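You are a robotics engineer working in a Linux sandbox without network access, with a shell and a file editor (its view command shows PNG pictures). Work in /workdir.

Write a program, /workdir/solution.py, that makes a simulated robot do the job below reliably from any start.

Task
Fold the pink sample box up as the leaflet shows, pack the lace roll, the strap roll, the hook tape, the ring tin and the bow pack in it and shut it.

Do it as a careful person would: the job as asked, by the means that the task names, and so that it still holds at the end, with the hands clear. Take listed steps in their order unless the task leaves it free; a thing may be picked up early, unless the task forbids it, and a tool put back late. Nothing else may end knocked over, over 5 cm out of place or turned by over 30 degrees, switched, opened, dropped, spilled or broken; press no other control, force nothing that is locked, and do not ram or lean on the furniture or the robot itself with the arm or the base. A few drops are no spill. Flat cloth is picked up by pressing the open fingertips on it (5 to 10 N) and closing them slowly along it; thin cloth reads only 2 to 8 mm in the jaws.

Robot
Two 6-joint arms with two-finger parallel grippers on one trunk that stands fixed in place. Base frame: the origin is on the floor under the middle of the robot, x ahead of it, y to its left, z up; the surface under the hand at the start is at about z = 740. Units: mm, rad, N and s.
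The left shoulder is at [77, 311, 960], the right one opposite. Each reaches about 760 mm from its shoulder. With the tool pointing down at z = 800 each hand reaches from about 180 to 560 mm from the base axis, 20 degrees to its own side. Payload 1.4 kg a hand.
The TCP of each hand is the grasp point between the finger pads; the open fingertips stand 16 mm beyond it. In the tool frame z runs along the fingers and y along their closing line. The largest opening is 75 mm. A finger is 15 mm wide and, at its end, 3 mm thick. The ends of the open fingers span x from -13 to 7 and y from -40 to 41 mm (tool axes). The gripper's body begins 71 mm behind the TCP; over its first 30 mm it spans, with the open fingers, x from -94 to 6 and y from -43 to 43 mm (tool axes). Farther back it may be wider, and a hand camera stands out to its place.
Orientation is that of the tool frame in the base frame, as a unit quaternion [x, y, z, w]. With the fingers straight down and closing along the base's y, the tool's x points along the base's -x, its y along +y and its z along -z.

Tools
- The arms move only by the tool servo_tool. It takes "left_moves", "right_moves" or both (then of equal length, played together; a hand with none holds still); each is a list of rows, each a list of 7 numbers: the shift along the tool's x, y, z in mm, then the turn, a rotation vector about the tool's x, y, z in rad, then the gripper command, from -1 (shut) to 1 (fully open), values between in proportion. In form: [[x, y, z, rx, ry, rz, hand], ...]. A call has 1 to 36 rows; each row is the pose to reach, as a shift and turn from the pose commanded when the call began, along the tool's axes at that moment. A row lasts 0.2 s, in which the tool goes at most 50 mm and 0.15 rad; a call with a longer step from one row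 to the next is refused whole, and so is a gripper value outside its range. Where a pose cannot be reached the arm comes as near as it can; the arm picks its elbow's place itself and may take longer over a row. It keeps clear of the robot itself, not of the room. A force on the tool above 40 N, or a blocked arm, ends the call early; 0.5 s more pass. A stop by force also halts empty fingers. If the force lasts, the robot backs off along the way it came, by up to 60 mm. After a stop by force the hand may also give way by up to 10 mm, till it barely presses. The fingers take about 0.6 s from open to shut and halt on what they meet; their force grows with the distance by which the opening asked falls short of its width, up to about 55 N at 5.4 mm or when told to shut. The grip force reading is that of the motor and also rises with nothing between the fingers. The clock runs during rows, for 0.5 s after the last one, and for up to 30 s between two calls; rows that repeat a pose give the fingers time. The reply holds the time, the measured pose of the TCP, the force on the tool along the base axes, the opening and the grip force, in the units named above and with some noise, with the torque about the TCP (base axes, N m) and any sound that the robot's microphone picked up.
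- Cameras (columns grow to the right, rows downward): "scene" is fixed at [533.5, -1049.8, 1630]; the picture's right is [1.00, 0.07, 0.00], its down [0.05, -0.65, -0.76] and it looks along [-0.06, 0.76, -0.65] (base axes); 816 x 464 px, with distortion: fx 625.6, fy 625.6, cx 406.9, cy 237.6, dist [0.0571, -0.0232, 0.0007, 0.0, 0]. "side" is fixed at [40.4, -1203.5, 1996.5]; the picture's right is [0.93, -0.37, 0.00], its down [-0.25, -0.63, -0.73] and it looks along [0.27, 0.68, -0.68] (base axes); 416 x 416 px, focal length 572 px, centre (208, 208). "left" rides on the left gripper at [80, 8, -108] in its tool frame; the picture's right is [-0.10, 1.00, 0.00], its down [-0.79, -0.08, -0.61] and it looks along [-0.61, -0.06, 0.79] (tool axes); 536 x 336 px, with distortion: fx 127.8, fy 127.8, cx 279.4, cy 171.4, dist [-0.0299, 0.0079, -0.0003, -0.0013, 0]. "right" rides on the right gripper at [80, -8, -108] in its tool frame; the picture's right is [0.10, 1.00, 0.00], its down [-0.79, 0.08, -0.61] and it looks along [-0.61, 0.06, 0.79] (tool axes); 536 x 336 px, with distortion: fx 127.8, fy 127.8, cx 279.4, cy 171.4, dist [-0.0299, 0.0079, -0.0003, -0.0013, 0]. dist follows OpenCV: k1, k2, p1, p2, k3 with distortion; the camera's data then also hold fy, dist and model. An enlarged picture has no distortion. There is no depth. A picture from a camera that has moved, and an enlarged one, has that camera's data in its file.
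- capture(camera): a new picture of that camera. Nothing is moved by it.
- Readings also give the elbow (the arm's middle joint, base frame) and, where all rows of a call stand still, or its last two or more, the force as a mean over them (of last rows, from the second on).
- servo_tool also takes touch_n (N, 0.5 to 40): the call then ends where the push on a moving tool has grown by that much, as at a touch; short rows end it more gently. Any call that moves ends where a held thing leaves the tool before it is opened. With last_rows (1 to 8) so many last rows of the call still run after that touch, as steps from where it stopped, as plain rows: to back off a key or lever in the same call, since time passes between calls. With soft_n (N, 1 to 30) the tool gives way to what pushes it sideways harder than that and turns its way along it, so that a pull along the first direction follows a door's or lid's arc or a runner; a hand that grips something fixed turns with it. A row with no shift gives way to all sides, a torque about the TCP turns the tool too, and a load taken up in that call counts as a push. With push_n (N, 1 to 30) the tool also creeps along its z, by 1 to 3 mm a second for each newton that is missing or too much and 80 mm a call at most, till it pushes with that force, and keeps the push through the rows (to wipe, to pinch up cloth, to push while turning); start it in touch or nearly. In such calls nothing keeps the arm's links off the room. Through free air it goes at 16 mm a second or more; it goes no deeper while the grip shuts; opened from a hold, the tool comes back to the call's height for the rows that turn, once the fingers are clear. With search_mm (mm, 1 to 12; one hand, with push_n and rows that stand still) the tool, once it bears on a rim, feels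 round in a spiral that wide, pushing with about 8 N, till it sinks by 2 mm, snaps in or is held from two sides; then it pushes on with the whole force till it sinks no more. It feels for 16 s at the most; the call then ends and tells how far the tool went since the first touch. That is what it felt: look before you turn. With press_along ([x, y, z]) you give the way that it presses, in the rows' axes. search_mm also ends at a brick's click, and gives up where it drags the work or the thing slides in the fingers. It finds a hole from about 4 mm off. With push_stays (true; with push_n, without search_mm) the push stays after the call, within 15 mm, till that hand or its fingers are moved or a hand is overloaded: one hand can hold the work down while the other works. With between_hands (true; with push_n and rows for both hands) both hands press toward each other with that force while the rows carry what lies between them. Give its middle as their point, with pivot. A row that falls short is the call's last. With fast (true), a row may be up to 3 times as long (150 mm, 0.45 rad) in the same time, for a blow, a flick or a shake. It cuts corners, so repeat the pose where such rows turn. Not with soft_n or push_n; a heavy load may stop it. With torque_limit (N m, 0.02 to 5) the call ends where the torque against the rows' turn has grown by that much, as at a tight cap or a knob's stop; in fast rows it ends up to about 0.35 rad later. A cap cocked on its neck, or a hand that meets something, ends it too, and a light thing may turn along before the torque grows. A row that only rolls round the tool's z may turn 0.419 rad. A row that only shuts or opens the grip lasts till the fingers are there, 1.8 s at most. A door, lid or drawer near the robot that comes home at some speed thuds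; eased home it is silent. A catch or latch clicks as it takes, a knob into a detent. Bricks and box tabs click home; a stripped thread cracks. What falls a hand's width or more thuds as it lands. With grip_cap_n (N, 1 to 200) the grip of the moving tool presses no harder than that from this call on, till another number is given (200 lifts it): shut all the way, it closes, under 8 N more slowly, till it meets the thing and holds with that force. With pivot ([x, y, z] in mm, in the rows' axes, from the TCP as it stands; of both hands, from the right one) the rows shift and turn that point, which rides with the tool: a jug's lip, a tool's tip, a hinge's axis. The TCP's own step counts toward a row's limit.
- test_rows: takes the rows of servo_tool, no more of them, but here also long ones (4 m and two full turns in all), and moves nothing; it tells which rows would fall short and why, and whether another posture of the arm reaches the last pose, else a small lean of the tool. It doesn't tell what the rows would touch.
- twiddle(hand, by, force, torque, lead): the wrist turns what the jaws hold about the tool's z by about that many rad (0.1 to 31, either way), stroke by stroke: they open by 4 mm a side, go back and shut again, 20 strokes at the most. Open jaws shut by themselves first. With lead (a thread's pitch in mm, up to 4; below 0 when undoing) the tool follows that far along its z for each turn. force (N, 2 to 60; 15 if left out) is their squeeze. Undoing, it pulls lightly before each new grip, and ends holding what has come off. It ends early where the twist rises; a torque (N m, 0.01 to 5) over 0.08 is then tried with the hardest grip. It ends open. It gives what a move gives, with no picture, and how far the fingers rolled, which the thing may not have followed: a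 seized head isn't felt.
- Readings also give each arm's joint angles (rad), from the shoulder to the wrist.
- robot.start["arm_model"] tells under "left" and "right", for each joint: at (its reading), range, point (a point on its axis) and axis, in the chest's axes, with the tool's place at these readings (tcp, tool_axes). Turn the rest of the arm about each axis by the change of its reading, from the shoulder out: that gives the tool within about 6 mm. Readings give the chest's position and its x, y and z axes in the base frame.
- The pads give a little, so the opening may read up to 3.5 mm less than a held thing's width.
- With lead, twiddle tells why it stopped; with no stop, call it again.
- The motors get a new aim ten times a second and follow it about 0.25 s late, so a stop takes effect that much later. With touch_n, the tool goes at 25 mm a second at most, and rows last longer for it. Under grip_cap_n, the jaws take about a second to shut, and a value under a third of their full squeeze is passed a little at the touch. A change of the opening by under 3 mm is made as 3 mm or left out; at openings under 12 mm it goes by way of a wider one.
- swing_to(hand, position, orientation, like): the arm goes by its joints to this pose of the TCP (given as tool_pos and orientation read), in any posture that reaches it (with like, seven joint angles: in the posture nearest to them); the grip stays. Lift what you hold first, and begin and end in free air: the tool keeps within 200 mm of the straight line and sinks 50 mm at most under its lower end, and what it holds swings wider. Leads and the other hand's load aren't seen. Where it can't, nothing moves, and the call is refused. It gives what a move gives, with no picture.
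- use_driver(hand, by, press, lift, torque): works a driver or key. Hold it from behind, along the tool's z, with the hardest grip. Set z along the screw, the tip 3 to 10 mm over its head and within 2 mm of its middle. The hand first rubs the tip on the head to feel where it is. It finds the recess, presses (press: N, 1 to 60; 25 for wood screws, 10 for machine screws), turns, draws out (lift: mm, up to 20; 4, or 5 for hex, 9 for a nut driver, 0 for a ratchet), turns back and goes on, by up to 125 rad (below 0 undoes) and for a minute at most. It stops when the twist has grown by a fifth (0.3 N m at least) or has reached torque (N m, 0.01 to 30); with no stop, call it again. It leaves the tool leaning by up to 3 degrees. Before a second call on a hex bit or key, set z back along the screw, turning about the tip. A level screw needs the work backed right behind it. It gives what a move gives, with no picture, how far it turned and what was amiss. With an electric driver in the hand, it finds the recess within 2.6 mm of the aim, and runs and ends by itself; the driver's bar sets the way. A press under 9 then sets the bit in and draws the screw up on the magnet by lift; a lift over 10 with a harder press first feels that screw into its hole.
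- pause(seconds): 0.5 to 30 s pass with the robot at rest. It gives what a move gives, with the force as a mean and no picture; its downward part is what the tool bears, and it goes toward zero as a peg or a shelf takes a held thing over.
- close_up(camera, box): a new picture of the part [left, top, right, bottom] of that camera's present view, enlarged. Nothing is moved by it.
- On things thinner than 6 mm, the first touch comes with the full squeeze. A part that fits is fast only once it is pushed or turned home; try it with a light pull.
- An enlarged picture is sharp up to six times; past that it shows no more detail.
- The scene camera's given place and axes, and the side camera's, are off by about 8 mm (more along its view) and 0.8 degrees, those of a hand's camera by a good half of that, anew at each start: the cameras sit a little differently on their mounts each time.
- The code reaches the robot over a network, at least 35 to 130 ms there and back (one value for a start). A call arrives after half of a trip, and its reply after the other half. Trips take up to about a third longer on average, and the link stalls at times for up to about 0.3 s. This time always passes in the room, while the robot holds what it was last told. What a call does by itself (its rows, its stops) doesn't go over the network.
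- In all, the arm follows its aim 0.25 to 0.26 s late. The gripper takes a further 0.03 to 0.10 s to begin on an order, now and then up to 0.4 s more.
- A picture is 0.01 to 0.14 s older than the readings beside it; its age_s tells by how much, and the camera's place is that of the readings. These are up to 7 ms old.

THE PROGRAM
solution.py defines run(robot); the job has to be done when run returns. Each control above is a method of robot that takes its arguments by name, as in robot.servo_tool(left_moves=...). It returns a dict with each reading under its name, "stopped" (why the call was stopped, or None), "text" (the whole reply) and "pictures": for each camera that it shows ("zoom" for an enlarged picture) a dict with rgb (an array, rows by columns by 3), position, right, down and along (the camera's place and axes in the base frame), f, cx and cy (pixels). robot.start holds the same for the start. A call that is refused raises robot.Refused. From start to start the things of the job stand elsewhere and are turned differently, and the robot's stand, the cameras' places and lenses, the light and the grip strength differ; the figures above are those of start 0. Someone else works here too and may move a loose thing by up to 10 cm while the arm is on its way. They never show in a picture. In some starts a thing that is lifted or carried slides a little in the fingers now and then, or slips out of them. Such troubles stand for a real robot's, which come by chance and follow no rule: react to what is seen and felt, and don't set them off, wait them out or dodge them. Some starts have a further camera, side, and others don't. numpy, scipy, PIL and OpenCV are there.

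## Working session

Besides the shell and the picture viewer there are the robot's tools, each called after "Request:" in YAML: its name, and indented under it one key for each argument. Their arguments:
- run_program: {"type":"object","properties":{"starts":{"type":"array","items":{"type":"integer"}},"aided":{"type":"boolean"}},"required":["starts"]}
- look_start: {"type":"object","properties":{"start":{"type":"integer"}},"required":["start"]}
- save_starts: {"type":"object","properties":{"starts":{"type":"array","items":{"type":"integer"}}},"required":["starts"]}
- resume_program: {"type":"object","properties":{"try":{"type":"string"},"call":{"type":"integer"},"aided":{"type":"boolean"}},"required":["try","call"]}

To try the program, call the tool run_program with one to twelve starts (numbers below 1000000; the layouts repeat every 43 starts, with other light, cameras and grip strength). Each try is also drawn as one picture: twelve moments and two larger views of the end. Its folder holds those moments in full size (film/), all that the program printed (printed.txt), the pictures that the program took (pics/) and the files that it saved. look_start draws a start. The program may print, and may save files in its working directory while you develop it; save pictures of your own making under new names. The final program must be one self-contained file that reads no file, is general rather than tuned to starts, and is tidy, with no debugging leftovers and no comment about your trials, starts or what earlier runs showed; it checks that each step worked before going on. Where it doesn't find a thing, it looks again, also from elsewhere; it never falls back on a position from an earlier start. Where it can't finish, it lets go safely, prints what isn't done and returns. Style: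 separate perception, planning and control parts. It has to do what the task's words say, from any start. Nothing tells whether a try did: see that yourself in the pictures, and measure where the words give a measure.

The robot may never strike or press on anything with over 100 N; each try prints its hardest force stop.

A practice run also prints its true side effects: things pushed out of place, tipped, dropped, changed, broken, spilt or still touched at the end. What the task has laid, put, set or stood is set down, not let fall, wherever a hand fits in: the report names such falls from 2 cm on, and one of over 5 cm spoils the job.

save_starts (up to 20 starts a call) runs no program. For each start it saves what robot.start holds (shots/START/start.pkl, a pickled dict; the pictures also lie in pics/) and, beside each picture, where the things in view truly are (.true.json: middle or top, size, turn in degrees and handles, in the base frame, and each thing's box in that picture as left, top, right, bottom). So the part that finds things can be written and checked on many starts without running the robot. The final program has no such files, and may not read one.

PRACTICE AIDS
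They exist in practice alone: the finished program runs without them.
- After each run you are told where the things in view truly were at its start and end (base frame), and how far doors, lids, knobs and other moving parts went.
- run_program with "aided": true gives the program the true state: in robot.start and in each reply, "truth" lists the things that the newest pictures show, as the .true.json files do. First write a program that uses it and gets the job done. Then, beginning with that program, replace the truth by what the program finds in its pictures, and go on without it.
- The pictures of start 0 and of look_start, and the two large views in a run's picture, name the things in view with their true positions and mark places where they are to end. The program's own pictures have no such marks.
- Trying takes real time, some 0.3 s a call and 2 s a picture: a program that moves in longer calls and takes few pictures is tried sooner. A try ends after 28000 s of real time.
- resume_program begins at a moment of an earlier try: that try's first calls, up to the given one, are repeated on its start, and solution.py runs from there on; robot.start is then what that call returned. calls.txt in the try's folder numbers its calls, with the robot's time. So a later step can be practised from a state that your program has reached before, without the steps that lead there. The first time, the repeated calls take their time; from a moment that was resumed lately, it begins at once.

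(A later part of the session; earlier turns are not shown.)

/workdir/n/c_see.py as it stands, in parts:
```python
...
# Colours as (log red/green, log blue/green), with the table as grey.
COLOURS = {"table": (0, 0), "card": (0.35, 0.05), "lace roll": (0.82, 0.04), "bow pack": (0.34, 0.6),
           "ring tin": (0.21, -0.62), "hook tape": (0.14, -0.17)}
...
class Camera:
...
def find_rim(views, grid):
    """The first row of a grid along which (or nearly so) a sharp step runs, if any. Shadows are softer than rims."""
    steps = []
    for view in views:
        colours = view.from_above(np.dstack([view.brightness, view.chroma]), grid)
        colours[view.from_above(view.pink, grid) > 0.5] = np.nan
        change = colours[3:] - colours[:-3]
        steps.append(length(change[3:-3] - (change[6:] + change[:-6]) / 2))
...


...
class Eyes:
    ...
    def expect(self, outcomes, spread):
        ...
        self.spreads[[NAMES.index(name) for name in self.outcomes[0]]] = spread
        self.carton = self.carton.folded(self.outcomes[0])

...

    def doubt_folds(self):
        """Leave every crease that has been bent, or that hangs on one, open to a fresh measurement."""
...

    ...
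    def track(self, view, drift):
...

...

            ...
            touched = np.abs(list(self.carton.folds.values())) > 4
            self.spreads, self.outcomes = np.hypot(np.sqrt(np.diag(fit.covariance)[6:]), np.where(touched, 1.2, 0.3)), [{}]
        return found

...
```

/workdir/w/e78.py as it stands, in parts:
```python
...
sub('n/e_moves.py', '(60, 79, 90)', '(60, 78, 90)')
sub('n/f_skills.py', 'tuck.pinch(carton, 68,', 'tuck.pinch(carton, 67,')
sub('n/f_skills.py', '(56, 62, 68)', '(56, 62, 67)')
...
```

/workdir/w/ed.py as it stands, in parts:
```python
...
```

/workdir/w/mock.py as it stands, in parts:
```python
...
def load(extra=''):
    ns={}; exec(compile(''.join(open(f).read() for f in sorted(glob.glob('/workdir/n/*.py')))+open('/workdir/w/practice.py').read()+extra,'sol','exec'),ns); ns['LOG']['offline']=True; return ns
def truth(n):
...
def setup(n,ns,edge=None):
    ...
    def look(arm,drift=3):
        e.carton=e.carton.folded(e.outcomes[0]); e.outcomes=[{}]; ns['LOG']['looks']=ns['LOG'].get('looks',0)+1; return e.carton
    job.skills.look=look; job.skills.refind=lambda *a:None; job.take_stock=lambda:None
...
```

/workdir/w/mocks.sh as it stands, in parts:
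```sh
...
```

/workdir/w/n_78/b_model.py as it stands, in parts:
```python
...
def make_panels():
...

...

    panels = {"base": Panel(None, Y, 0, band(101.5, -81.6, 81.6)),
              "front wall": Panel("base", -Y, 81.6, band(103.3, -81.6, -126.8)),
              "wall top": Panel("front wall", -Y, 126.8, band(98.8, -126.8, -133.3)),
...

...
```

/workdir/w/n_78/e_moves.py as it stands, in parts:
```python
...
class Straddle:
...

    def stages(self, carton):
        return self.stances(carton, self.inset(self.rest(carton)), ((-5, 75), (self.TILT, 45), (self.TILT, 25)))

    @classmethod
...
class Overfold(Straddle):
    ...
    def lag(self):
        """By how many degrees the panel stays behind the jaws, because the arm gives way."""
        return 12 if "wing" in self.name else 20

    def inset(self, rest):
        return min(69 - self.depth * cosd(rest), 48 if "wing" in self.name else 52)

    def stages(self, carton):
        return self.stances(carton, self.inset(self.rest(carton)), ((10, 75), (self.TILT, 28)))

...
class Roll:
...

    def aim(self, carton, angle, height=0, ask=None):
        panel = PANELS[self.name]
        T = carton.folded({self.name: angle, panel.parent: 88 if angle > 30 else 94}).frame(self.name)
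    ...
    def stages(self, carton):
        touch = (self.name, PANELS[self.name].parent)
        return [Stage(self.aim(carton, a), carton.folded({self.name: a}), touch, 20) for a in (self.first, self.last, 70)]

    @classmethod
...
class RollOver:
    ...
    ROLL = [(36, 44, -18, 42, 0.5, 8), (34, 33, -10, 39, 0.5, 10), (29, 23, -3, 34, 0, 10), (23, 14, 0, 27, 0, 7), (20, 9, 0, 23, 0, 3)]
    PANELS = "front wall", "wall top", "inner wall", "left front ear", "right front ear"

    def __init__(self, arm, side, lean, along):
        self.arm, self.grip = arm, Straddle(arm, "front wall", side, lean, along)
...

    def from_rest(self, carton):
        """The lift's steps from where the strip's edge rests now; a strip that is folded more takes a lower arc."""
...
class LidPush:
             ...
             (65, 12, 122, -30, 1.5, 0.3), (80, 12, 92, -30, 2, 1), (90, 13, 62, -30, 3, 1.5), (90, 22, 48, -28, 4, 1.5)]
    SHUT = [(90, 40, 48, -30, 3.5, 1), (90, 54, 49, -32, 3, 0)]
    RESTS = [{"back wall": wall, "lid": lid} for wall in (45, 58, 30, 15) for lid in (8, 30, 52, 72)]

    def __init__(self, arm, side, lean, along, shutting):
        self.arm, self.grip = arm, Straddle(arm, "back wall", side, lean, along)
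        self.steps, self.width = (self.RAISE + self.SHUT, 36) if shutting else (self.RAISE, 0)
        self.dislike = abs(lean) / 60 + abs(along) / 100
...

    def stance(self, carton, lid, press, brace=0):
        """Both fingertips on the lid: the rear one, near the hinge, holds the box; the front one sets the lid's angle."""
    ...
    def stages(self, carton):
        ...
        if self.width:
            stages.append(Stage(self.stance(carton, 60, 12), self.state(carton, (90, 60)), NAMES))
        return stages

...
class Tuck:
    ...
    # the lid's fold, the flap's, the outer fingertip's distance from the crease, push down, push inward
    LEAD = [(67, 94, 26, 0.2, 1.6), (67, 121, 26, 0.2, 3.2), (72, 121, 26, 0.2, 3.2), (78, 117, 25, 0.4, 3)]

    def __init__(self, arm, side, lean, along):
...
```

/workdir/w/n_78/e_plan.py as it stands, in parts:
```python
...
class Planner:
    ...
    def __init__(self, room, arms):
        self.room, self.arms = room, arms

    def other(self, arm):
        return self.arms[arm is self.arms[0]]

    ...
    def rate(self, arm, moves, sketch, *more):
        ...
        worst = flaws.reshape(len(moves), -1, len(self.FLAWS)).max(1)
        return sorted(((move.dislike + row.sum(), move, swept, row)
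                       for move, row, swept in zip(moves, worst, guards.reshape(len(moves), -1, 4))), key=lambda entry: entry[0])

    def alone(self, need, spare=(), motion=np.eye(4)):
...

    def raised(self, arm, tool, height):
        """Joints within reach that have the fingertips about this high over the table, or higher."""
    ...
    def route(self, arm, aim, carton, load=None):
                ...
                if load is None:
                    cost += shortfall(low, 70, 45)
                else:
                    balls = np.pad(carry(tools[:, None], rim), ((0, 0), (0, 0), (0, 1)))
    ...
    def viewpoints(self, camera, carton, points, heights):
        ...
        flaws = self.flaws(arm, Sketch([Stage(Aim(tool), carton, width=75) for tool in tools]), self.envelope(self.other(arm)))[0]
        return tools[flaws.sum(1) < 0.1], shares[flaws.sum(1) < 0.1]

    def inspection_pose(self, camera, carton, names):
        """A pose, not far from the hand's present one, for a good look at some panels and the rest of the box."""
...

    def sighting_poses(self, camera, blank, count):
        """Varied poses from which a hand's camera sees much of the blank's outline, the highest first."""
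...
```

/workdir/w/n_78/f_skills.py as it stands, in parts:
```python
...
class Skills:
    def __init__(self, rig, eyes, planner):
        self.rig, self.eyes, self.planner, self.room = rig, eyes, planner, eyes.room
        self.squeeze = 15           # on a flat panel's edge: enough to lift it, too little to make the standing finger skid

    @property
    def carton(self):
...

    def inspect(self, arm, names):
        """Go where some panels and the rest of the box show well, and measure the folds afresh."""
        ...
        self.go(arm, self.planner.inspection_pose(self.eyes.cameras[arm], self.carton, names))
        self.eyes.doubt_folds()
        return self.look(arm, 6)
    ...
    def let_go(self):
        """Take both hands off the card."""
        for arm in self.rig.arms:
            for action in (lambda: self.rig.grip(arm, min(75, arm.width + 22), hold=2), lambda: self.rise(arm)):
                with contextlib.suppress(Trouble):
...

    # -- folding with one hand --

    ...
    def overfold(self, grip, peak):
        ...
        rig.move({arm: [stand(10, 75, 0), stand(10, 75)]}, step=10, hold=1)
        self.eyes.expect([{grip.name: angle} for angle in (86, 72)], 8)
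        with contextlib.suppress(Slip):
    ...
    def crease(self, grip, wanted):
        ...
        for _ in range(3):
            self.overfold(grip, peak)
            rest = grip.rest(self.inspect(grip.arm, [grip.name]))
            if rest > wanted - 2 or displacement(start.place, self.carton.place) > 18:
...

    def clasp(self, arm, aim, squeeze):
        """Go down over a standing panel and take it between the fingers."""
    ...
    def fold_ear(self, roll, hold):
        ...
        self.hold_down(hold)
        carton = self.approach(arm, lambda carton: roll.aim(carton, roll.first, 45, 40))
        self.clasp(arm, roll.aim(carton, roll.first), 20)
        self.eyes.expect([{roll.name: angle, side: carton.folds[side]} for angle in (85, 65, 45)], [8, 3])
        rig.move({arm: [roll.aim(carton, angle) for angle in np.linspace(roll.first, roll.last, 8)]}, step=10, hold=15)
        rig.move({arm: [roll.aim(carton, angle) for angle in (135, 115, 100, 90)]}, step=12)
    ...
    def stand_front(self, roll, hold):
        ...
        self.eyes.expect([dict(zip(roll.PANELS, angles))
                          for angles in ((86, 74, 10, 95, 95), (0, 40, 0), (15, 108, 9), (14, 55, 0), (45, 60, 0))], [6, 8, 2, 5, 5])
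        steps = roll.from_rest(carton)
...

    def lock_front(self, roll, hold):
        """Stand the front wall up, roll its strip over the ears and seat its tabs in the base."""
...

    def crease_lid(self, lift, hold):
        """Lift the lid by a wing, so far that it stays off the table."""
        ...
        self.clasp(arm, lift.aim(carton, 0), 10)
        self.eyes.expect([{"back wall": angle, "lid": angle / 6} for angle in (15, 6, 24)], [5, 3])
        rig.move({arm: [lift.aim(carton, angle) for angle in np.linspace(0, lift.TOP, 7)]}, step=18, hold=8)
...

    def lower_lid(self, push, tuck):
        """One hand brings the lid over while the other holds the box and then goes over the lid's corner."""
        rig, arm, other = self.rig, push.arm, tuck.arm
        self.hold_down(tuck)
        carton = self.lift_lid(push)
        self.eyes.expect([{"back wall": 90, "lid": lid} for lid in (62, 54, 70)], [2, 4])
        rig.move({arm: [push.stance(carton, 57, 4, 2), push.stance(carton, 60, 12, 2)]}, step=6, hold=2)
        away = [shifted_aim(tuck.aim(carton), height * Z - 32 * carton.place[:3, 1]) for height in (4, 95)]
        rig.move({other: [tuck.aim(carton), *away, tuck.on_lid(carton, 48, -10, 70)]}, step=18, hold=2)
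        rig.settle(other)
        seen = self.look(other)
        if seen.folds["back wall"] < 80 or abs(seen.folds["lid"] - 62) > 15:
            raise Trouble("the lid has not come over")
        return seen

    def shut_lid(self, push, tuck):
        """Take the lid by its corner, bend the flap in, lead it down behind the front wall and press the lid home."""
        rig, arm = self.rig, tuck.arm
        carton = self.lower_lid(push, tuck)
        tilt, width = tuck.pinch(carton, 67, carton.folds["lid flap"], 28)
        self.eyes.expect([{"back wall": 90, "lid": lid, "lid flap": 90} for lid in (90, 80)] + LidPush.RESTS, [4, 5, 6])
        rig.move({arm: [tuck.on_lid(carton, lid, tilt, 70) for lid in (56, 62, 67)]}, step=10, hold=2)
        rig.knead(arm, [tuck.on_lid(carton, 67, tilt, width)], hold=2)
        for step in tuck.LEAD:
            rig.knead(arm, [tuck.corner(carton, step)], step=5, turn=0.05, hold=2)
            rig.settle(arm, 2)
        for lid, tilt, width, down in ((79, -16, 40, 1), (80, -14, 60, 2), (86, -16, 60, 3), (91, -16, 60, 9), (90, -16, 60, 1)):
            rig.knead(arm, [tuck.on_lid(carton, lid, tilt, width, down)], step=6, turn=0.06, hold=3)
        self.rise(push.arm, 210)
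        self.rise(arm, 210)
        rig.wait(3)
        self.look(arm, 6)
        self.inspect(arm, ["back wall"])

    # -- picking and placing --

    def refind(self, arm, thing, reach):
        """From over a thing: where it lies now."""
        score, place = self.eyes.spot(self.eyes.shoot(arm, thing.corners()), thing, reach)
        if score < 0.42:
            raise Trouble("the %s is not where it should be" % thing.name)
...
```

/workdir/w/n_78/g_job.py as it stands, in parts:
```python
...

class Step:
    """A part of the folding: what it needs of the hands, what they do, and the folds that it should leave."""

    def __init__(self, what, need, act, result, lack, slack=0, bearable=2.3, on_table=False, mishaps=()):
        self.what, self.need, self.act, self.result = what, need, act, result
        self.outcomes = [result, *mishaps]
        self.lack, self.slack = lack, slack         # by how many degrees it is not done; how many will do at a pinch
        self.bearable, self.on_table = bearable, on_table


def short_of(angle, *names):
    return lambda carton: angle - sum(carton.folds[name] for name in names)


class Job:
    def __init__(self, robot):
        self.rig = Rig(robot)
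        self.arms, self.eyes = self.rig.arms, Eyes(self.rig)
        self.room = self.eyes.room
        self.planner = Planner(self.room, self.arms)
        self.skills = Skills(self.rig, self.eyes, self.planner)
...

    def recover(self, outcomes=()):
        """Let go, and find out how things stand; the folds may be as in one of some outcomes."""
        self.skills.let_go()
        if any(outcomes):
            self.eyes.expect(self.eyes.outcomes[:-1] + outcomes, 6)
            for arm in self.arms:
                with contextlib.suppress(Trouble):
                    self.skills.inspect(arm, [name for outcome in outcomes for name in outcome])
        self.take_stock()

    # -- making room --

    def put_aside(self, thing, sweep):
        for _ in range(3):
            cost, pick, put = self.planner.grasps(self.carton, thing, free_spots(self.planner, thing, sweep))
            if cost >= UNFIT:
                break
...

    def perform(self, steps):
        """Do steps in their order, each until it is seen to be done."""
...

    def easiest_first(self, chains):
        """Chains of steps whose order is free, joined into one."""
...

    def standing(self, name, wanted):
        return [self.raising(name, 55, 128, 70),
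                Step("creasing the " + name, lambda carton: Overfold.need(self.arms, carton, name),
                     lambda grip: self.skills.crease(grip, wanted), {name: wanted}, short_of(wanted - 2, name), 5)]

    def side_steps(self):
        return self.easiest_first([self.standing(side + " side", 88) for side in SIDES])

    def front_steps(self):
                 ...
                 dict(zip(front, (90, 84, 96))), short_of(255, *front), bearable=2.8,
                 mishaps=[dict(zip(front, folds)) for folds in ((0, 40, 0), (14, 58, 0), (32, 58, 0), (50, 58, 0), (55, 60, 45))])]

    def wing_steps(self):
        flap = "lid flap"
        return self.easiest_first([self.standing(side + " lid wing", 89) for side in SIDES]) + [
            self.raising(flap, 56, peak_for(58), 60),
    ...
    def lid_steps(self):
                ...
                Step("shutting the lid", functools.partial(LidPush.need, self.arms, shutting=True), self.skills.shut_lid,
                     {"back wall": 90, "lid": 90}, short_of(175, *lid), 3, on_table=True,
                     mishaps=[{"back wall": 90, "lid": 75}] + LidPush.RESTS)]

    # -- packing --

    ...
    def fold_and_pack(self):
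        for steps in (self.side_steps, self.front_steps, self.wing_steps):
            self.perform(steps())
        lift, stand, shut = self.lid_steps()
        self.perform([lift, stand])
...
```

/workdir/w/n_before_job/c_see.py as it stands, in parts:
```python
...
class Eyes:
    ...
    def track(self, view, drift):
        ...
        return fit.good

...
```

```bash
cd /workdir; cat > w/e83.py <<'EOF'
import sys; sys.path.insert(0, '/workdir/w')
from ed import sub, cut
C, B, P, M, S, J = ('n/%s.py' % k for k in ('c_see', 'b_model', 'e_plan', 'e_moves', 'f_skills', 'g_job'))
cut(C, "        self.carton = self.carton.folded(self.outcomes[0])", "    def doubt_folds(self):", '''        self.carton, *others = map(self.carton.folded, self.outcomes)
        self.room.rivals = [carton for carton in others if edge_points(carton)[:, 2].max() > self.room.height + 60]

''')
sub(C, "            self.spreads, self.outcomes = np.hypot(np.sqrt(np.diag(fit.covariance)[6:]), np.where(touched, 1.2, 0.3)), [{}]\n",
 "            self.spreads = np.hypot(np.sqrt(np.diag(fit.covariance)[6:]), np.where(touched, 1.2, 0.3))\n            self.outcomes, self.room.rivals = [{}], []\n")
sub(B, """        self.things = [Thing("lace roll\"""", """        self.rivals = []            # states, other than the likeliest, in which the box may be standing in the way
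        self.things = [Thing("lace roll\"""")
# ---- planning
sub(P, """        self.room, self.arms = room, arms

""", """        self.room, self.arms = room, arms
        self.random, self.whim = np.random.default_rng(0), 0        # with some whim, a move that has failed is not chosen for ever

""")
sub(P, """        return sorted(((move.dislike + row.sum(), move, swept, row)
                       for move, row, swept in zip(moves, worst, guards.reshape(len(moves), -1, 4))), key=lambda entry: entry[0])
""", """        costs = worst.sum(1) + [move.dislike for move in moves] + self.whim * self.random.uniform(-0.5, 0.5, len(moves))
        return sorted(zip(costs, moves, guards.reshape(len(moves), -1, 4), worst), key=lambda entry: entry[0])
""")
sub(P, """    def raised(self, arm, tool, height):""", """    def risks(self, tools):
        \"\"\"For each pose of an open hand, the dislike of being near where the box may be after all.\"\"\"
        hand = hand_balls(75)
        balls = np.insert(carry(tools[:, None], hand[:, :3]), 3, hand[:, 3], -1)
        gaps = [card_gaps(carton.frames, balls).min((1, 2)) for carton in self.room.rivals]
        return np.minimum(shortfall(np.min(gaps + [np.full(len(tools), np.inf)], 0), 25, 2), 2.5)

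    def raised(self, arm, tool, height):""")
sub(P, "                    cost += shortfall(low, 70, 45)\n", "                    cost += shortfall(low, 70, 45) + self.risks(tools[::2]).max()\n")
sub(P, """        return tools[flaws.sum(1) < 0.1], shares[flaws.sum(1) < 0.1]
""", """        return tools[flaws.sum(1) < 0.1], shares[flaws.sum(1) < 0.1]
""")
cut(P, "    def inspection_pose(self, camera, carton, names):", "    def sighting_poses(", '''    def inspection_pose(self, camera, carton, names, elsewhere):
        """A pose, not far from the hand's present one, from which the inner faces of some panels and the rest of the box show."""
        arm, points = camera.arm, edge_points(carton)
        wanted = points[np.isin(EDGES[:, 0], [index for index, name in enumerate(NAMES) if any(hangs_on(name, n) for n in names)])]
        tools, shares = self.viewpoints(camera, carton, np.vstack([points[::6], np.resize(wanted, (50, 3))]), (85, 230))
        if not len(tools):
            return arm.aim.tool
        eyes = np.array([camera.put(tool).camera[:3, 3] for tool in tools])
        costs = length(eyes - wanted.mean(0)) / 200 + length(arm.joints(tools)[0] - arm.q) / 3 - 5 * shares + self.risks(tools)
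        costs += np.maximum(0, 130 - length(eyes[:, None] - points).min(1)) / 40
        costs += 3 * elsewhere * (length(eyes - camera.put(arm.true()).camera[:3, 3]) < 90)
        if carton.folds[names[0]] > 40:
            facing = unit(eyes - carton.corners(names[0]).mean(0)) @ carton.frame(names[0])[:3, 2]
            costs += 4 * np.maximum(0, np.abs(facing - 0.55) - 0.25)
        return tools[costs.argmin()]

''')
# ---- moves
sub(M, '''        return 12 if "wing" in self.name else 20
''', '''        return 12 if "wing" in self.name else 20

    @property
    def utmost(self):
        """Beyond this the fingertip slips past the panel's edge."""
        return 163 if "wing" in self.name else 172
''')
cut(M, """    def aim(self, carton, angle, height=0, ask=None):
        panel = PANELS[self.name]""", "    def stages(self, carton):", '''    def aim(self, carton, angle):
        return self.around(carton.folded({self.name: angle, PANELS[self.name].parent: 88 if angle > 30 else 94}))

    def around(self, carton):
        panel, T = PANELS[self.name], carton.frame(self.name)
        up = X * np.sign(panel.edge[0])
        axes = frame(-up, x=panel.out * self.side) @ rot(self.lean * DEG * Y)
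        return aim_tip(T[:3, :3] @ axes, apply(T, panel.crease + up * 125 + panel.out * (34 + 6 * self.side)))

    def entry(self, carton, height=0):
        """The hand turned as for the first angle, but with its open jaws round the ear as that stands."""
        return aim_tip(self.aim(carton, self.first).tool[:3, :3], apply(self.around(carton).tool, TIP) + Z * height, 44)

''')
sub(M, '''        return [Stage(self.aim(carton, a), carton.folded({self.name: a}), touch, 20) for a in (self.first, self.last, 70)]
''', '''        return [Stage(self.entry(carton), carton, touch)] + \\
            [Stage(self.aim(carton, a), carton.folded({self.name: a}), touch, 20) for a in (self.first, self.last, 70)]
''')
cut(M, "    SHUT = [(90, 40, 48", "    def __init__(self, arm, side, lean, along, shutting):", '''    RESTS = [{"back wall": wall, "lid": lid} for wall in (45, 58, 70, 30, 15) for lid in (8, 30, 52, 72)]

''')
sub(M, "(self.RAISE + self.SHUT, 36) if shutting else (self.RAISE, 0)", "(self.RAISE + [(90, 38, 48, -30, 3.5, 1)], 36) if shutting else (self.RAISE, 0)")
cut(M, "    def stance(self, carton, lid, press, brace=0):", "    def from_rest(self, carton):", '''    def bearing(self, carton, lid, radius):
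        """The fingertip bears down on the lid, this far from its hinge, so that the box is not pushed along."""
        return self.aim(carton, (90, lid, radius, -30, 40 / radius, 150 / radius))

    def backstop(self, carton, height=0, gap=-2, press=0):
        """The rear fingertip stands on the table, and the front one lies against the back wall."""
        crease, out = crease_of(carton, "back wall", self.grip.along)
        axes = self.grip.axes(out, -30)
        tip = [5 * np.clip(-10 * axes[2, 0], -1, 1), 33 * self.grip.side, 16]
        return aim_tip(axes, crease + out * (58.5 + gap) + Z * (height - CARD / 2), 60, -Z * press, tip)

''')
sub(M, """            stages.append(Stage(self.stance(carton, 60, 12), self.state(carton, (90, 60)), NAMES))
""", """            stages += [Stage(aim, self.state(carton, (90, 62)), touch) for aim in (self.bearing(carton, 62, 50), self.backstop(carton, press=14))]
""")
sub(M, "    LEAD = [(67, 94, 26, 0.2, 1.6), (67, 121, 26, 0.2, 3.2), (72, 121, 26, 0.2, 3.2), (78, 117, 25, 0.4, 3)]\n",
       "    LEAD = [(67, 94, 26, 1, 1.6), (67, 121, 26, 0.8, 3.2), (72, 121, 26, 0.8, 3.2), (78, 117, 25, 0.8, 3)]\n"
       "    # the lid's fold, tilt, opening, push down\n"
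       "    PRESS = [(79, -16, 40, 1), (80, -14, 60, 2), (86, -16, 60, 3)]\n")
sub(M, """    def stages(self, carton):
        steps = self.from_rest(carton)
        return [Stage(self.aim(carton, step), carton.folded({"front wall\"""", """    def stages(self, carton):
        steps = self.from_rest(carton)
        return [Stage(self.aim(carton, step), carton.folded({"front wall\"""")
# ---- skills
cut(S, "    def inspect(self, arm, names):", "        self.eyes.doubt_folds()", '''    def inspect(self, arm, names, elsewhere=False):
        """Go where some panels and the rest of the box show well, and measure the folds afresh."""
        self.park(self.rig.other(arm))
        self.go(arm, self.planner.inspection_pose(self.eyes.cameras[arm], self.carton, names, elsewhere))
''')
cut(S, "        for arm in self.rig.arms:\n            for action in (lambda", "    # -- folding with one hand --", '''        for action in (self.rig.unload, lambda arm: self.rig.grip(arm, min(75, arm.width + 22), hold=2), self.rise):
            for arm in self.rig.arms:
                with contextlib.suppress(Trouble):
                    action(arm)

''')
sub(S, "self.eyes.expect([{grip.name: angle} for angle in (86, 72)], 8)", "self.eyes.expect([{grip.name: 86}, {grip.name: 72}, {}], 8)")
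cut(S, "            self.overfold(grip, peak)\n", "    def clasp(self, arm, aim, squeeze):", '''            self.overfold(grip, min(peak, grip.utmost))
            done = any(grip.rest(self.inspect(grip.arm, [grip.name], again)) > wanted - 2 for again in (False, True))
            if done or peak >= grip.utmost or displacement(start.place, self.carton.place) > 18:
                break
            peak += np.clip((wanted - grip.rest(self.carton)) / 0.66, 3, 8)

''')
sub(S, """        carton = self.approach(arm, lambda carton: roll.aim(carton, roll.first, 45, 40))
        self.clasp(arm, roll.aim(carton, roll.first), 20)
        self.eyes.expect([{roll.name: angle, side: carton.folds[side]} for angle in (85, 65, 45)], [8, 3])
""", """        carton = self.approach(arm, lambda carton: roll.entry(carton, 45))
        rig.move({arm: [roll.entry(carton)]}, step=15)
        self.clasp(arm, roll.aim(carton, roll.first), 20)
        self.eyes.expect([{roll.name: angle, side: carton.folds[side]} for angle in (85, 65, 45)] + [{}], [8, 3])
""")
sub(S, "for angles in ((86, 74, 10, 95, 95), (0, 40, 0), (15, 108, 9), (14, 55, 0), (45, 60, 0))], [6, 8, 2, 5, 5])",
       "for angles in ((86, 84, 10, 95, 95), (86, 70, 5, 95, 95), *roll.FALLEN)] + [{}], [6, 8, 4, 5, 5])")
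sub(M, '''    PANELS = "front wall", "wall top", "inner wall", "left front ear", "right front ear"
''', '''    PANELS = "front wall", "wall top", "inner wall", "left front ear", "right front ear"
    FALLEN = [(0, 40, 0), (14, 58, 0), (32, 58, 0), (50, 58, 0), (13, 55, 58), (52, 55, 60), (14, 108, 9)]       # how they may spring back
''')
cut(S, "    def lock_front(self, roll, hold):", "    def crease_lid(self, lift, hold):", '''    def seat_tabs(self, roll, carton):
        """Squeeze the inner wall against the front wall till its tabs catch, then push it down by its faces."""
        rig, arm = self.rig, roll.arm
        for ask in (0, 11.5, 0):
            rig.knead(arm, [roll.aim(carton, (8, 10, 0, 9, 0, 1), ask)], step=8, hold=5, grip_cap_n=200)
        if not 5 < arm.width < 12:
            raise Trouble("the inner wall has not gone home")
        rig.move({arm: [roll.aim(carton, (8, 12, 0, 10, 0, 0), 28)] * 2 + [roll.aim(carton, (17, 32, 0, 28, 0, 0))]}, step=15, hold=1)
        rig.grip(arm, 7.5, hold=4)
        for down in (14, 23):
            rig.knead(arm, [roll.aim(carton, (8, 30, 0, 10, 0, down), 7.5)], step=8, hold=2)
        with contextlib.suppress(Slip):
            rig.unload(arm)
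        rig.grip(arm, 28, hold=2)

    def press_top(self, roll, carton, along):
        """Press on the front wall's top."""
        rig, arm, aside = self.rig, roll.arm, carton.placed(carton.place @ level(along, 0, 0, 0))
        rig.move({arm: [roll.aim(aside, (3, 58, 0, 0, 0, 0))]}, step=15, hold=3, grip_cap_n=10)
        rig.settle(arm)
        rig.move({arm: [roll.aim(aside, (3, 48, 0, 0, 0, press)) for press in (0, 22)]}, step=8, hold=3)
        rig.move({arm: [roll.aim(aside, (3, height, 0, 0, 0, 0)) for height in (48, 62)]}, step=15)

    def lock_front(self, roll, hold):
        """Stand the front wall up, roll its strip over the ears and seat its tabs in the base."""
        rig, arm, seated = self.rig, roll.arm, self.rig.clicks + 2
        carton = self.stand_front(roll, hold)
        self.eyes.expect([dict(zip(roll.PANELS + ("left side", "right side"), angles))
                          for angles in ((90, 84, 96, 90, 90, 89, 89), *roll.FALLEN[3:6])], 4)
        for step in roll.ROLL:
            rig.knead(arm, [roll.aim(carton, step)], step=8)
        if arm.tip()[2] > self.room.height + 28:
            raise Trouble("the strip has caught on an ear")
        for squeeze in (25, 40):
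            if arm.width > 14:
                rig.knead(arm, [roll.aim(carton, (12, 10, 0, 15, 0, 1), 0)], step=8, hold=4, grip_cap_n=squeeze)
        for _ in range(3):
            self.seat_tabs(roll, carton)
            if rig.clicks >= seated:
                break
            rig.move({arm: [roll.aim(carton, (17, 10, 0, 28, 0, 0))]}, step=12)
        rig.move({arm: [roll.aim(carton, (17, 75, 0, 28, 0, 0))]}, step=20, hold=1)
        rig.anchor(arm)
        carton = self.look(arm, 6)
        for along in (0, -35, 35):
            if carton.folds["front wall"] > 80 and (rig.clicks < seated or not along):
                self.press_top(roll, carton, along)
        self.rise(arm)
        self.inspect(arm, roll.PANELS)

''')
sub(S, 'for angle in (15, 6, 24)], [5, 3])', 'for angle in (15, 6, 24, 0)], [5, 3])')
cut(S, "    def lower_lid(self, push, tuck):", "    # -- picking and placing --", '''    def lower_lid(self, push, tuck):
        """One hand brings the lid over while the other holds the box and then goes over the lid's corner."""
        rig, arm, other = self.rig, push.arm, tuck.arm
        self.hold_down(tuck)
        carton = self.lift_lid(push)
        hinge = crease_of(push.state(carton, (90, 0)), "lid")[0]
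        radius = np.clip(length(cross(arm.tip() - hinge, carton.place[:3, 0])), 36, 80)
        self.eyes.expect([{"back wall": 90, "lid": lid} for lid in (62, 54, 70)], [2, 4])
        rig.move({arm: [push.bearing(carton, lid, radius) for lid in (50, 62)]}, step=6, hold=2)
        rig.settle(arm, 2)
        away = [shifted_aim(tuck.aim(carton), height * Z - 32 * carton.place[:3, 1]) for height in (4, 95)]
        rig.move({other: [tuck.aim(carton), *away, tuck.on_lid(carton, 46, -10, 70)]}, step=18, hold=2)
        rig.settle(other)
        seen = self.look(other)
        self.eyes.expect([{"back wall": 90, "lid": lid, "lid flap": flap} for lid, flap in ((90, 90), (82, 90), (76, 68), (85, 60))]
                         + LidPush.RESTS, [4, 5, 6])
        if seen.folds["back wall"] < 78 or not 46 < seen.folds["lid"] < 76:
            raise Trouble("the lid has not come over")
        return seen

    def back_up(self, push, carton):
        """Take a hand off the lid and stand it behind the box."""
        rig, arm = self.rig, push.arm
        rig.unload(arm)
        off = shifted_aim(arm.aim, 12 * Z + 5 * carton.place[:3, 1])
        rig.move({arm: [off, push.backstop(carton, 45, 18), push.backstop(carton, 5, 10)]}, step=15, hold=2)
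        rig.settle(arm, 1.5)
        rig.move({arm: [push.backstop(carton, 3), push.backstop(carton), push.backstop(carton, press=14)]}, step=8, hold=1)

    def lead_flap(self, tuck, carton):
        """Bend the flap in between the fingers and take the lid down. True if the flap has gone in behind the front wall."""
        rig, arm = self.rig, tuck.arm
        tilt, width = tuck.pinch(carton, 67, carton.folds["lid flap"], 28)
        rig.move({arm: [tuck.on_lid(carton, 67, tilt, 70, 1.2)]}, step=10, hold=2)
        rig.knead(arm, [tuck.on_lid(carton, 67, tilt, width, 1.2)], hold=2)
        for step in tuck.LEAD:
            rig.knead(arm, [tuck.corner(carton, step)], step=5, turn=0.05, hold=2)
            rig.settle(arm, 2)
        arm.bias[:] = 0
        for step in tuck.PRESS:
            rig.knead(arm, [tuck.on_lid(carton, *step)], step=6, turn=0.06, hold=3)
        return arm.tip()[2] < self.room.height + 54

    def shut_lid(self, push, tuck):
        """Take the lid over by its corner, lead the flap down behind the front wall and press the lid home."""
        rig, arm, self.flap_is_in = self.rig, tuck.arm, False
        carton = self.lower_lid(push, tuck)
        tilt = tuck.pinch(carton, 67, carton.folds["lid flap"], 28)[0]
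        rig.move({arm: [tuck.on_lid(carton, 54, tilt, 70), tuck.on_lid(carton, 67, tilt, 70, 1.2)]}, step=10, hold=2)
        self.back_up(push, carton)
        if not any(self.lead_flap(tuck, carton) for _ in range(3)):
            raise Trouble("the flap does not go in")
        for lid, down in ((91, 9), (90, 1)):
            rig.knead(arm, [tuck.on_lid(carton, lid, -16, 60, down)], step=6, hold=3)
        rig.shift(push.arm, 12 * Z + 25 * carton.place[:3, 1], step=15)
        for hand in (push.arm, arm):
            self.rise(hand, 210)
        self.flap_is_in = True
        rig.wait(3)
        self.inspect(arm, ["back wall"])

''')
sub(S, """make the standing finger skid
""", """make the standing finger skid
        self.flap_is_in = False
""")
# ---- job
cut(J, "class Step:", "def short_of(", '''class Step:
    """A part of the folding: what it needs of the hands, what they do, and the folds that it should leave."""

    TRIES = 6

    def __init__(self, what, need, act, result, lack, slack=0, bearable=2.3, on_table=False, mishaps=()):
        self.what, self.need, self.act, self.result = what, need, act, result
        self.outcomes = [result, *mishaps]
        self.lack, self.slack = lack, slack         # by how many degrees it is not done; how many will do at a pinch
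        self.bearable, self.on_table = bearable, on_table
        self.tries, self.passed = 0, False

    def is_due(self, carton):
        """The more often it has been tried, the less is asked; once it has passed, it is due only if it has come well undone."""
        if self.passed:
            return self.lack(carton) > self.slack + 2 + 3 * (self.tries >= self.TRIES)
        return self.lack(carton) > self.slack * min(1, self.tries / 3) + 3 * (self.tries >= self.TRIES)


''')
cut(J, "    def recover(self, outcomes=()):", "    # -- making room --", '''    def recover(self, outcomes=()):
        """Let go, and find out how things stand; the folds may be as in one of some outcomes."""
        if any(outcomes):
            self.eyes.expect(self.eyes.outcomes + outcomes, 6)
        for last in (False, False, True):
            self.skills.let_go()
            for arm in self.arms * any(outcomes):
                with contextlib.suppress(Trouble):
                    self.skills.inspect(arm, [name for outcome in outcomes for name in outcome], last)
            try:
                return self.take_stock()
            except Trouble:
                if last:
                    raise

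''')
cut(J, "    def perform(self, steps):", "    def easiest_first(self, chains):", '''    def next_step(self, steps):
        """The first step that is due. That an earlier one has come undone has to be seen twice."""
        for step in steps:
            if step.passed and step.result and step.is_due(self.carton):
                for arm in self.arms:
                    with contextlib.suppress(Trouble):
                        self.skills.inspect(arm, list(step.result), True)
            step.passed = not step.is_due(self.carton)
            if not step.passed:
                return step

    def perform(self, steps):
        """Do steps in their order, each until it is seen to be done."""
        for step in iter(lambda: self.next_step(steps), None):
            self.doing, self.planner.whim = step.what, 0.6 * bool(step.tries)
            if step.tries >= step.TRIES:
                raise Trouble("it does not stay as it should")
            step.tries += 1
            try:
                step.act(*self.arrange(steps[steps.index(step):], 0.5 * min(step.tries - 1, 2)))
            except Trouble as trouble:
                print("%s: %s; trying again" % (step.what, trouble))
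                self.recover(step.outcomes)
        self.planner.whim = 0

''')
sub(J, """    def standing(self, name, wanted):""", """    def standing(self, name, wanted, slack):""")
sub(J, "short_of(wanted - 2, name), 5)]", "short_of(wanted - 2, name), slack)]")
sub(J, 'self.standing(side + " side", 88)', 'self.standing(side + " side", 88, 6)')
sub(J, 'self.standing(side + " lid wing", 89)', 'self.standing(side + " lid wing", 89, 2)')
sub(J, "mishaps=[dict(zip(front, folds)) for folds in ((0, 40, 0), (14, 58, 0), (32, 58, 0), (50, 58, 0), (55, 60, 45))])]",
       "mishaps=[dict(zip(front, folds)) for folds in RollOver.FALLEN])]")
cut(J, """                     {"back wall": 90, "lid": 90}, short_of(175, *lid), 3, on_table=True,""", "    # -- packing --", '''                     {"back wall": 90, "lid": 90}, lambda carton: short_of(175, *lid)(carton) + 90 * (not self.skills.flap_is_in),
                     on_table=True, mishaps=[{"back wall": 90, "lid": 75}] + LidPush.RESTS)]

''')
sub(J, """        for steps in (self.side_steps, self.front_steps, self.wing_steps):
            self.perform(steps())
""", """        steps = []
        for more in (self.side_steps, self.front_steps, self.wing_steps):
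            steps += more()
            self.perform(steps)
""")
EOF
python3 w/e83.py && sed -i 's/e.carton=e.carton.folded(e.outcomes\[0\]); e.outcomes=\[{}\];/e.carton=e.carton.folded(e.outcomes[0]); e.outcomes=[{}]; e.room.rivals=[];/' w/mock.py && time bash w/mocks.sh 0 4 && tail -n 12 w/mocks/0.txt w/mocks/4.txt | cut -c1-200
```

```text
==> w/mocks/0.txt <==
691/1409s == state: lace roll(2.6,)
691/1409s >> transfer Grasp(l lean=0 turn=0) Grasp(l lean=0 turn=300) cost 0.1 [466. 343.] -> [449.  48.] [ 55. -31.]
712/1446s == state: strap roll(2.6,)
712/1446s >> transfer Grasp(l lean=-24 turn=0) Grasp(l lean=-24 turn=20) cost 1.2 [613. 293.] -> [552.  10.] [-55. -31.]
730/1475s == state: hook tape(2.6,)
730/1475s >> transfer Grasp(r lean=-43 turn=120) Grasp(r lean=-43 turn=180) cost 3.0 [ 696. -281.] -> [364. 152.] [ 170. -100.]
749/1515s >> transfer Grasp(r lean=-24 turn=200) Grasp(r lean=-24 turn=0) cost 0.8 [364. 152.] -> [530. -52.] [-55.  35.]
767/1543s == state: ring tin(2.6,)
767/1543s >> transfer Grasp(r lean=-24 turn=220) Grasp(r lean=-24 turn=0) cost 0.6 [ 546. -323.] -> [489.  -2.] [0. 2.]
786/1577s == state: shutting the lid
786/1577s >> shut_lid LidPush(r name=back wall side=-1 lean=16 along=-25) Tuck(l name=front wall side=1 lean=-8 along=-30) cost 1.9
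cpu 52.12903094291687 calls 836 looks 108

==> w/mocks/4.txt <==
727/1467s >> transfer Grasp(r lean=0 turn=180) Grasp(r lean=0 turn=0) cost 0.0 [310.  75.] -> [426. -14.] [55. 35.]
745/1497s == state: lace roll(2.6,)
745/1497s >> transfer Grasp(l lean=0 turn=0) Grasp(l lean=0 turn=300) cost 0.1 [411. 403.] -> [449.  48.] [ 55. -31.]
766/1535s == state: strap roll(2.6,)
766/1535s >> transfer Grasp(l lean=-24 turn=0) Grasp(l lean=-24 turn=20) cost 1.1 [511. 431.] -> [552.  10.] [-55. -31.]
784/1565s == state: hook tape(2.6,)
784/1565s >> transfer Grasp(r lean=-24 turn=80) Grasp(r lean=-24 turn=0) cost 0.8 [ 460. -435.] -> [530. -52.] [-55.  35.]
804/1608s == state: ring tin(2.6,)
804/1608s >> transfer Grasp(r lean=-24 turn=80) Grasp(r lean=-24 turn=0) cost 0.6 [ 340. -435.] -> [489.  -2.] [0. 2.]
824/1647s == state: shutting the lid
824/1647s >> shut_lid LidPush(r name=back wall side=-1 lean=16 along=-25) Tuck(l name=front wall side=1 lean=-8 along=-30) cost 1.9
cpu 63.75933027267456 calls 875 looks 108
real	1m4.392s
user	1m44.893s
sys	0m10.967s
```

```bash
cd /workdir; cat > w/z5.py <<'EOF'

def main(job): job.perform(job.lid_steps()[-1:])
@wrap(Skills, 'shut_lid')
def _(old, self, push, tuck):
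    LOG['watch'] = [push.arm, tuck.arm]; move = Rig.move; LOG['began'] = 0
    def spy(rig, paths, **k):
        try: move(rig, paths, **k)
        finally:
            if (push.arm.aim.force.any() or LOG.get('began')) and not k.get('swing'): LOG['began'] = 1; snap('   ', 90, (0, 0, 60))
    Rig.move = spy
    try: old(self, push, tuck)
    finally: Rig.move = move
    snap('end', 90, (0, 0, 60)); self.rig.wait(20); snap('later', 90, (0, 0, 60)); raise Stop
EOF
python3 w/mk.py w/snap.py w/z5.py 78:4:970 73:8:793; grep -n "== state" runs/078_start4/log.txt | tail -5; grep -n "== state" runs/078_start3/log.txt | tail -12
```

```text
224:889/1706s == state: strap roll(2.6,)
229:907/1741s == state: hook tape(2.6,)
234:930/1785s == state: ring tin(2.6,)
242:970/1861s == state: shutting the lid
263:1019/1961s == state: shutting the lid
242:957/1941s == state: bow pack(2.6,)
247:979/1982s == state: lace roll(2.6,)
252:997/2015s == state: strap roll(2.6,)
257:1016/2047s == state: hook tape(2.6,)
262:1036/2082s == state: ring tin(2.6,)
270:1075/2158s == state: shutting the lid
282:1136/2278s == state: shutting the lid
289:1180/2361s == state: shutting the lid
308:1250/2491s == state: shutting the lid
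319:1308/2610s == state: shutting the lid
327:1355/2704s == state: shutting the lid
336:1405/2801s == state: shutting the lid
```

Request:
resume_program:
  try: "073_start8"
  call: 793
  aided: true

```text
start 8: the program crashed; ended at 1453 s after 32 calls; force stops 0; side effects: trim box lid is still touched; picture: runs/080_start8/film.png
truly, at the start (base frame, mm): pink sample box middle [437.0, 170.0, 741.0], turned 17.0 degrees; lace roll middle [688.0, 434.0, 752.0], turned 0.0 degrees; pink sample box inside top [436.0, 172.0, 743.0], turned 17.0 degrees; strap roll middle [524.0, 506.0, 749.0], turned -83.0 degrees; hook tape middle [338.0, -212.0, 754.0], turned -118.0 degrees; ring tin middle [365.0, -137.0, 750.0], turned -81.0 degrees; bow pack middle [412.0, -317.0, 751.0], turned -5.0 degrees; pink sample box left back ear middle [288.0, 232.0, 741.0], turned to 0.0 degrees (shut 90.0, open 0.0); pink sample box left side middle [318.0, 133.0, 741.0], turned to 0.0 degrees (shut 90.0, open 0.0); pink sample box back wall middle [406.0, 270.0, 741.0], turned to -0.0 degrees (shut 90.0, open 0.0); pink sample box left front ear middle [350.0, 31.0, 741.0], turned to -0.0 degrees (shut 90.0, open 0.0); pink sample box left lid wing middle [266.0, 333.0, 741.0], turned to 0.0 degrees (shut 90.0, open 0.0); pink sample box lid middle [376.0, 364.0, 741.0], turned to -0.0 degrees (shut 90.0, open 0.0); pink sample box front wall middle [468.0, 71.0, 741.0], turned to -0.0 degrees (shut 90.0, open 0.0); pink sample box right back ear middle [524.0, 306.0, 741.0], turned to 0.0 degrees (shut 90.0, open 0.0); pink sample box wall top middle [476.0, 46.0, 741.0], turned to -0.0 degrees (shut 90.0, open 0.0)
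truly, at the end (base frame, mm): pink sample box middle [509.0, -99.0, 741.0], turned 12.0 degrees; lace roll middle [574.0, -119.0, 755.0], turned -68.0 degrees; pink sample box inside top [508.0, -97.0, 743.0], turned 12.0 degrees; strap roll middle [452.0, -75.0, 752.0], turned 10.0 degrees; hook tape middle [553.0, -52.0, 757.0], turned -24.0 degrees; ring tin middle [508.0, -88.0, 753.0], turned -7.0 degrees; bow pack middle [463.0, -139.0, 754.0], turned 13.0 degrees; pink sample box back wall middle [488.0, -7.0, 761.0], turned to 58.7 degrees (shut 90.0, open 0.0); pink sample box lid middle [485.0, 9.0, 856.0], turned to 27.1 degrees (shut 90.0, open 0.0); pink sample box right back ear middle [566.0, -5.0, 764.0], turned to 87.6 degrees (shut 90.0, open 0.0); pink sample box right lid wing middle [584.0, 14.0, 861.0], turned to 88.6 degrees (shut 90.0, open 0.0); pink sample box lid flap middle [487.0, -1.0, 941.0], turned to 65.9 degrees (shut 90.0, open 0.0); pink sample box left back ear middle [417.0, -38.0, 764.0], turned to 87.8 degrees (shut 90.0, open 0.0); pink sample box left lid wing middle [393.0, -28.0, 861.0], turned to 87.9 degrees (shut 90.0, open 0.0); pink sample box wall top middle [525.0, -175.0, 787.0], turned to 83.4 degrees (shut 90.0, open 0.0); pink sample box inner wall middle [525.0, -172.0, 765.0], turned to 95.6 degrees (shut 90.0, open 0.0)
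truly, parts that move: pink sample box left back ear turns from 90 (shut) to 0 (open) degrees: 0 at the start, -17.1 to 153.9 on the way, 87.8 at the end; pink sample box left side turns from 90 (shut) to 0 (open) degrees: 0 at the start, 0 to 143.6 on the way, 88.9 at the end; pink sample box back wall turns from 90 (shut) to 0 (open) degrees: -0 at the start, -0.9 to 91.1 on the way, 58.7 at the end; pink sample box left front ear turns from 90 (shut) to 0 (open) degrees: -0 at the start, -16.7 to 142.6 on the way, 90.9 at the end; pink sample box left lid wing turns from 90 (shut) to 0 (open) degrees: 0 at the start, 0 to 154.4 on the way, 87.9 at the end; pink sample box lid turns from 90 (shut) to 0 (open) degrees: -0 at the start, -0.7 to 55 on the way, 27.1 at the end; pink sample box front wall turns from 90 (shut) to 0 (open) degrees: -0 at the start, -2.8 to 91.7 on the way, 90.6 at the end; pink sample box right back ear turns from 90 (shut) to 0 (open) degrees: 0 at the start, -8.5 to 153.4 on the way, 87.6 at the end
 line 2414, in shut_lid
    carton = self.lower_lid(push, tuck)
  File "solution.py", line 2385, in lower_lid
    raise Trouble("the lid has not come over")
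<run_path>.Trouble: the lid has not come over

During handling of the above exception, another exception occurred:

Traceback (most recent call last):
  File "solution.py", line 2937, in run
    main(job); say('FINISHED')
    ~~~~^^^^^
  File "solution.py", line 2976, in main
    def main(job): job.perform(job.lid_steps()[-1:])
                   ~~~~~~~~~~~^^^^^^^^^^^^^^^^^^^^^^
  File "solution.py", line 2667, in perform
    step.act(*self.arrange(steps[steps.index(step):], 0.5 * min(step.tries - 1, 2)))
    ~~~~~~~~^^^^^^^^^^^^^^^^^^^^^^^^^^^^^^^^^^^^^^^^^^^^^^^^^^^^^^^^^^^^^^^^^^^^^^^^
  File "solution.py", line 2816, in <lambda>
    old = getattr(cls, name); setattr(cls, name, lambda *a, **k: f(old, *a, **k))
                                                                 ~^^^^^^^^^^^^^^
  File "solution.py", line 2985, in _
    try: old(self, push, tuck)
         ~~~^^^^^^^^^^^^^^^^^^
  File "solution.py", line 2816, in <lambda>
    old = getattr(cls, name); setattr(cls, name, lambda *a, **k: f(old, *a, **k))
                                                                 ~^^^^^^^^^^^^^^
  File "solution.py", line 2884, in _
    finally: flush()
             ~~~~~^^
  File "solution.py", line 2810, in flush
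    pickle.dump(dict(shots=LOG['shots'], states=LOG['states'], kin=[vars(a.kin) for a in LOG['job'].arms]), open('log.pkl', 'wb'))
    ~~~~~~~~~~~^^^^^^^^^^^^^^^^^^^^^^^^^^^^^^^^^^^^^^^^^^^^^^^^^^^^^^^^^^^^^^^^^^^^^^^^^^^^^^^^^^^^^^^^^^^^^^^^^^^^^^^^^^^^^^^^^^^
_pickle.PicklingError: Can't pickle <class '<run_path>.Carton'>: import of module '<run_path>' failed
Traceback (most recent call last):
  File "solution.py", line 2944, in run
    mark(job); flush()
               ~~~~~^^
  File "solution.py", line 2810, in flush
    pickle.dump(dict(shots=LOG['shots'], states=LOG['states'], kin=[vars(a.kin) for a in LOG['job'].arms]), open('log.pkl', 'wb'))
    ~~~~~~~~~~~^^^^^^^^^^^^^^^^^^^^^^^^^^^^^^^^^^^^^^^^^^^^^^^^^^^^^^^^^^^^^^^^^^^^^^^^^^^^^^^^^^^^^^^^^^^^^^^^^^^^^^^^^^^^^^^^^^^
_pickle.PicklingError: Can't pickle <class '<run_path>.Carton'>: import of module '<run_path>' failed
```

```bash
cd /workdir; cat runs/080_start8/log.txt | cut -c1-230 | head -30; ls runs/080_start8/pics | head -30
```

```text
793/0s == state: shutting the lid
793/0s >> shut_lid LidPush(l name=back wall side=1 lean=8 along=25) Tuck(r name=front wall side=-1 lean=-8 along=30) cost 2.2
796/1418s  see r  0.99/227/0.00 (499 -32 17) fw=87 wt=84 iw=97 bw=43 lid=5 lf=67 rs=89 rfe=91 rbe=87 rlw=89 ls=90 lfe=86 lbe=87 llw=89 | err [0.9 2.2 0.7] 0.1 fw:-2 lfe:-4 0.5s
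804/1430s  see l  1.02/71/0.00 (501 -32 18)  | err [ 2.5  1.7 -0.4] 0.8 fw:-3 lfe:-5 0.4s
807/1437s NOTE ['taken']
808/1437s     l [ 28. 148.  76.] aim [136.  85.] w35/0 r [-28.   9.  51.] aim [ 5. 49.] w0/44 fw=91 wt=83 iw=96 bw=91 lid=24 lf=66 rs=89 rfe=91 rbe=90 rlw=89 ls=89 lfe=91 lbe=88 box=(499, -35, 18)
810/1440s     l [ 29. 152.  63.] aim [134.  64.] w35/0 r [-27.   9.  51.] aim [ 5. 49.] w0/44 rbe=91
812/1441s     l [ 28. 148.  62.] aim [134.  64.] w35/0 r [-27.   9.  51.] aim [ 5. 49.] w0/45 lid=36 rbe=97
814/1443s     l [ 28. 145.  61.] aim [134.  64.] w35/0 r [-28.   9.  51.] aim [ 5. 49.] w0/44 lid=46 rbe=102
816/1444s     l [ 28. 143.  59.] aim [134.  64.] w35/0 r [-28.   9.  51.] aim [ 5. 49.] w0/45 lid=55 rbe=103
818/1449s     l [ 24. 186.  56.] aim [197.  64.] w35/0 r [-19. 137. 134.] aim [134. 134.] w70/0 bw=59 lid=27 rbe=88 llw=88 box=(504, -97, 13)
820/1450s     l [ 23. 186.  56.] aim [197.  64.] w35/0 r [-20. 134. 134.] aim [134. 134.] w70/0 
822/1451s     l [ 23. 186.  56.] aim [197.  64.] w35/0 r [-18. 135. 132.] aim [134. 134.] w70/0 
824/1453s     l [ 23. 186.  56.] aim [197.  64.] w35/0 r [-17. 135. 135.] aim [134. 134.] w70/0 
825/1453s  see r  0.90/132/0.14 (503 -94 13) bw=17 lid=70 rfe=80 llw=85 | err [-0.6  2.2  0.1] 0.5 bw:-42 lid:+43 llw:-3 7.5s
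825/1453s TROUBLE the lid has not come over
825/1453s        819 r tip [-33.  -7. 134.] aim [-30.  -7. 134.] F [-7. -0. -1.] ask 70 w 70.2/0
825/1453s        821 r tip [-31.  -7. 132.] aim [-30.  -7. 134.] F [6. 1. 1.] ask 70 w 70.2/0
825/1453s        823 r tip [-30.  -7. 135.] aim [-30.  -7. 134.] F [-6. -0. -1.] ask 70 w 70.2/0
825/1453s == state: shutting the lid
854_zoom.json
854_zoom.png
857_zoom.json
857_zoom.png
865_zoom.json
865_zoom.png
868_scene.json
868_scene.png
869_zoom.json
869_zoom.png
871_zoom.json
871_zoom.png
873_zoom.json
873_zoom.png
875_zoom.json
875_zoom.png
877_zoom.json
877_zoom.png
879_zoom.json
879_zoom.png
881_zoom.json
881_zoom.png
883_zoom.json
883_zoom.png
885_zoom.json
885_zoom.png
886_zoom.json
886_zoom.png
```

```bash
cd /workdir; python3 - <<'EOF'
from PIL import Image
ims=[Image.open('runs/080_start8/pics/%d_zoom.png'%k).convert('RGB').resize((520,300)) for k in (869,871,873,875,877,879)]
m=Image.new('RGB',(1560,600))
for i,im in enumerate(ims): m.paste(im,(520*(i%3),300*(i//3)))
m.save('w/m.png')
EOF
```

```text
(no output)
```

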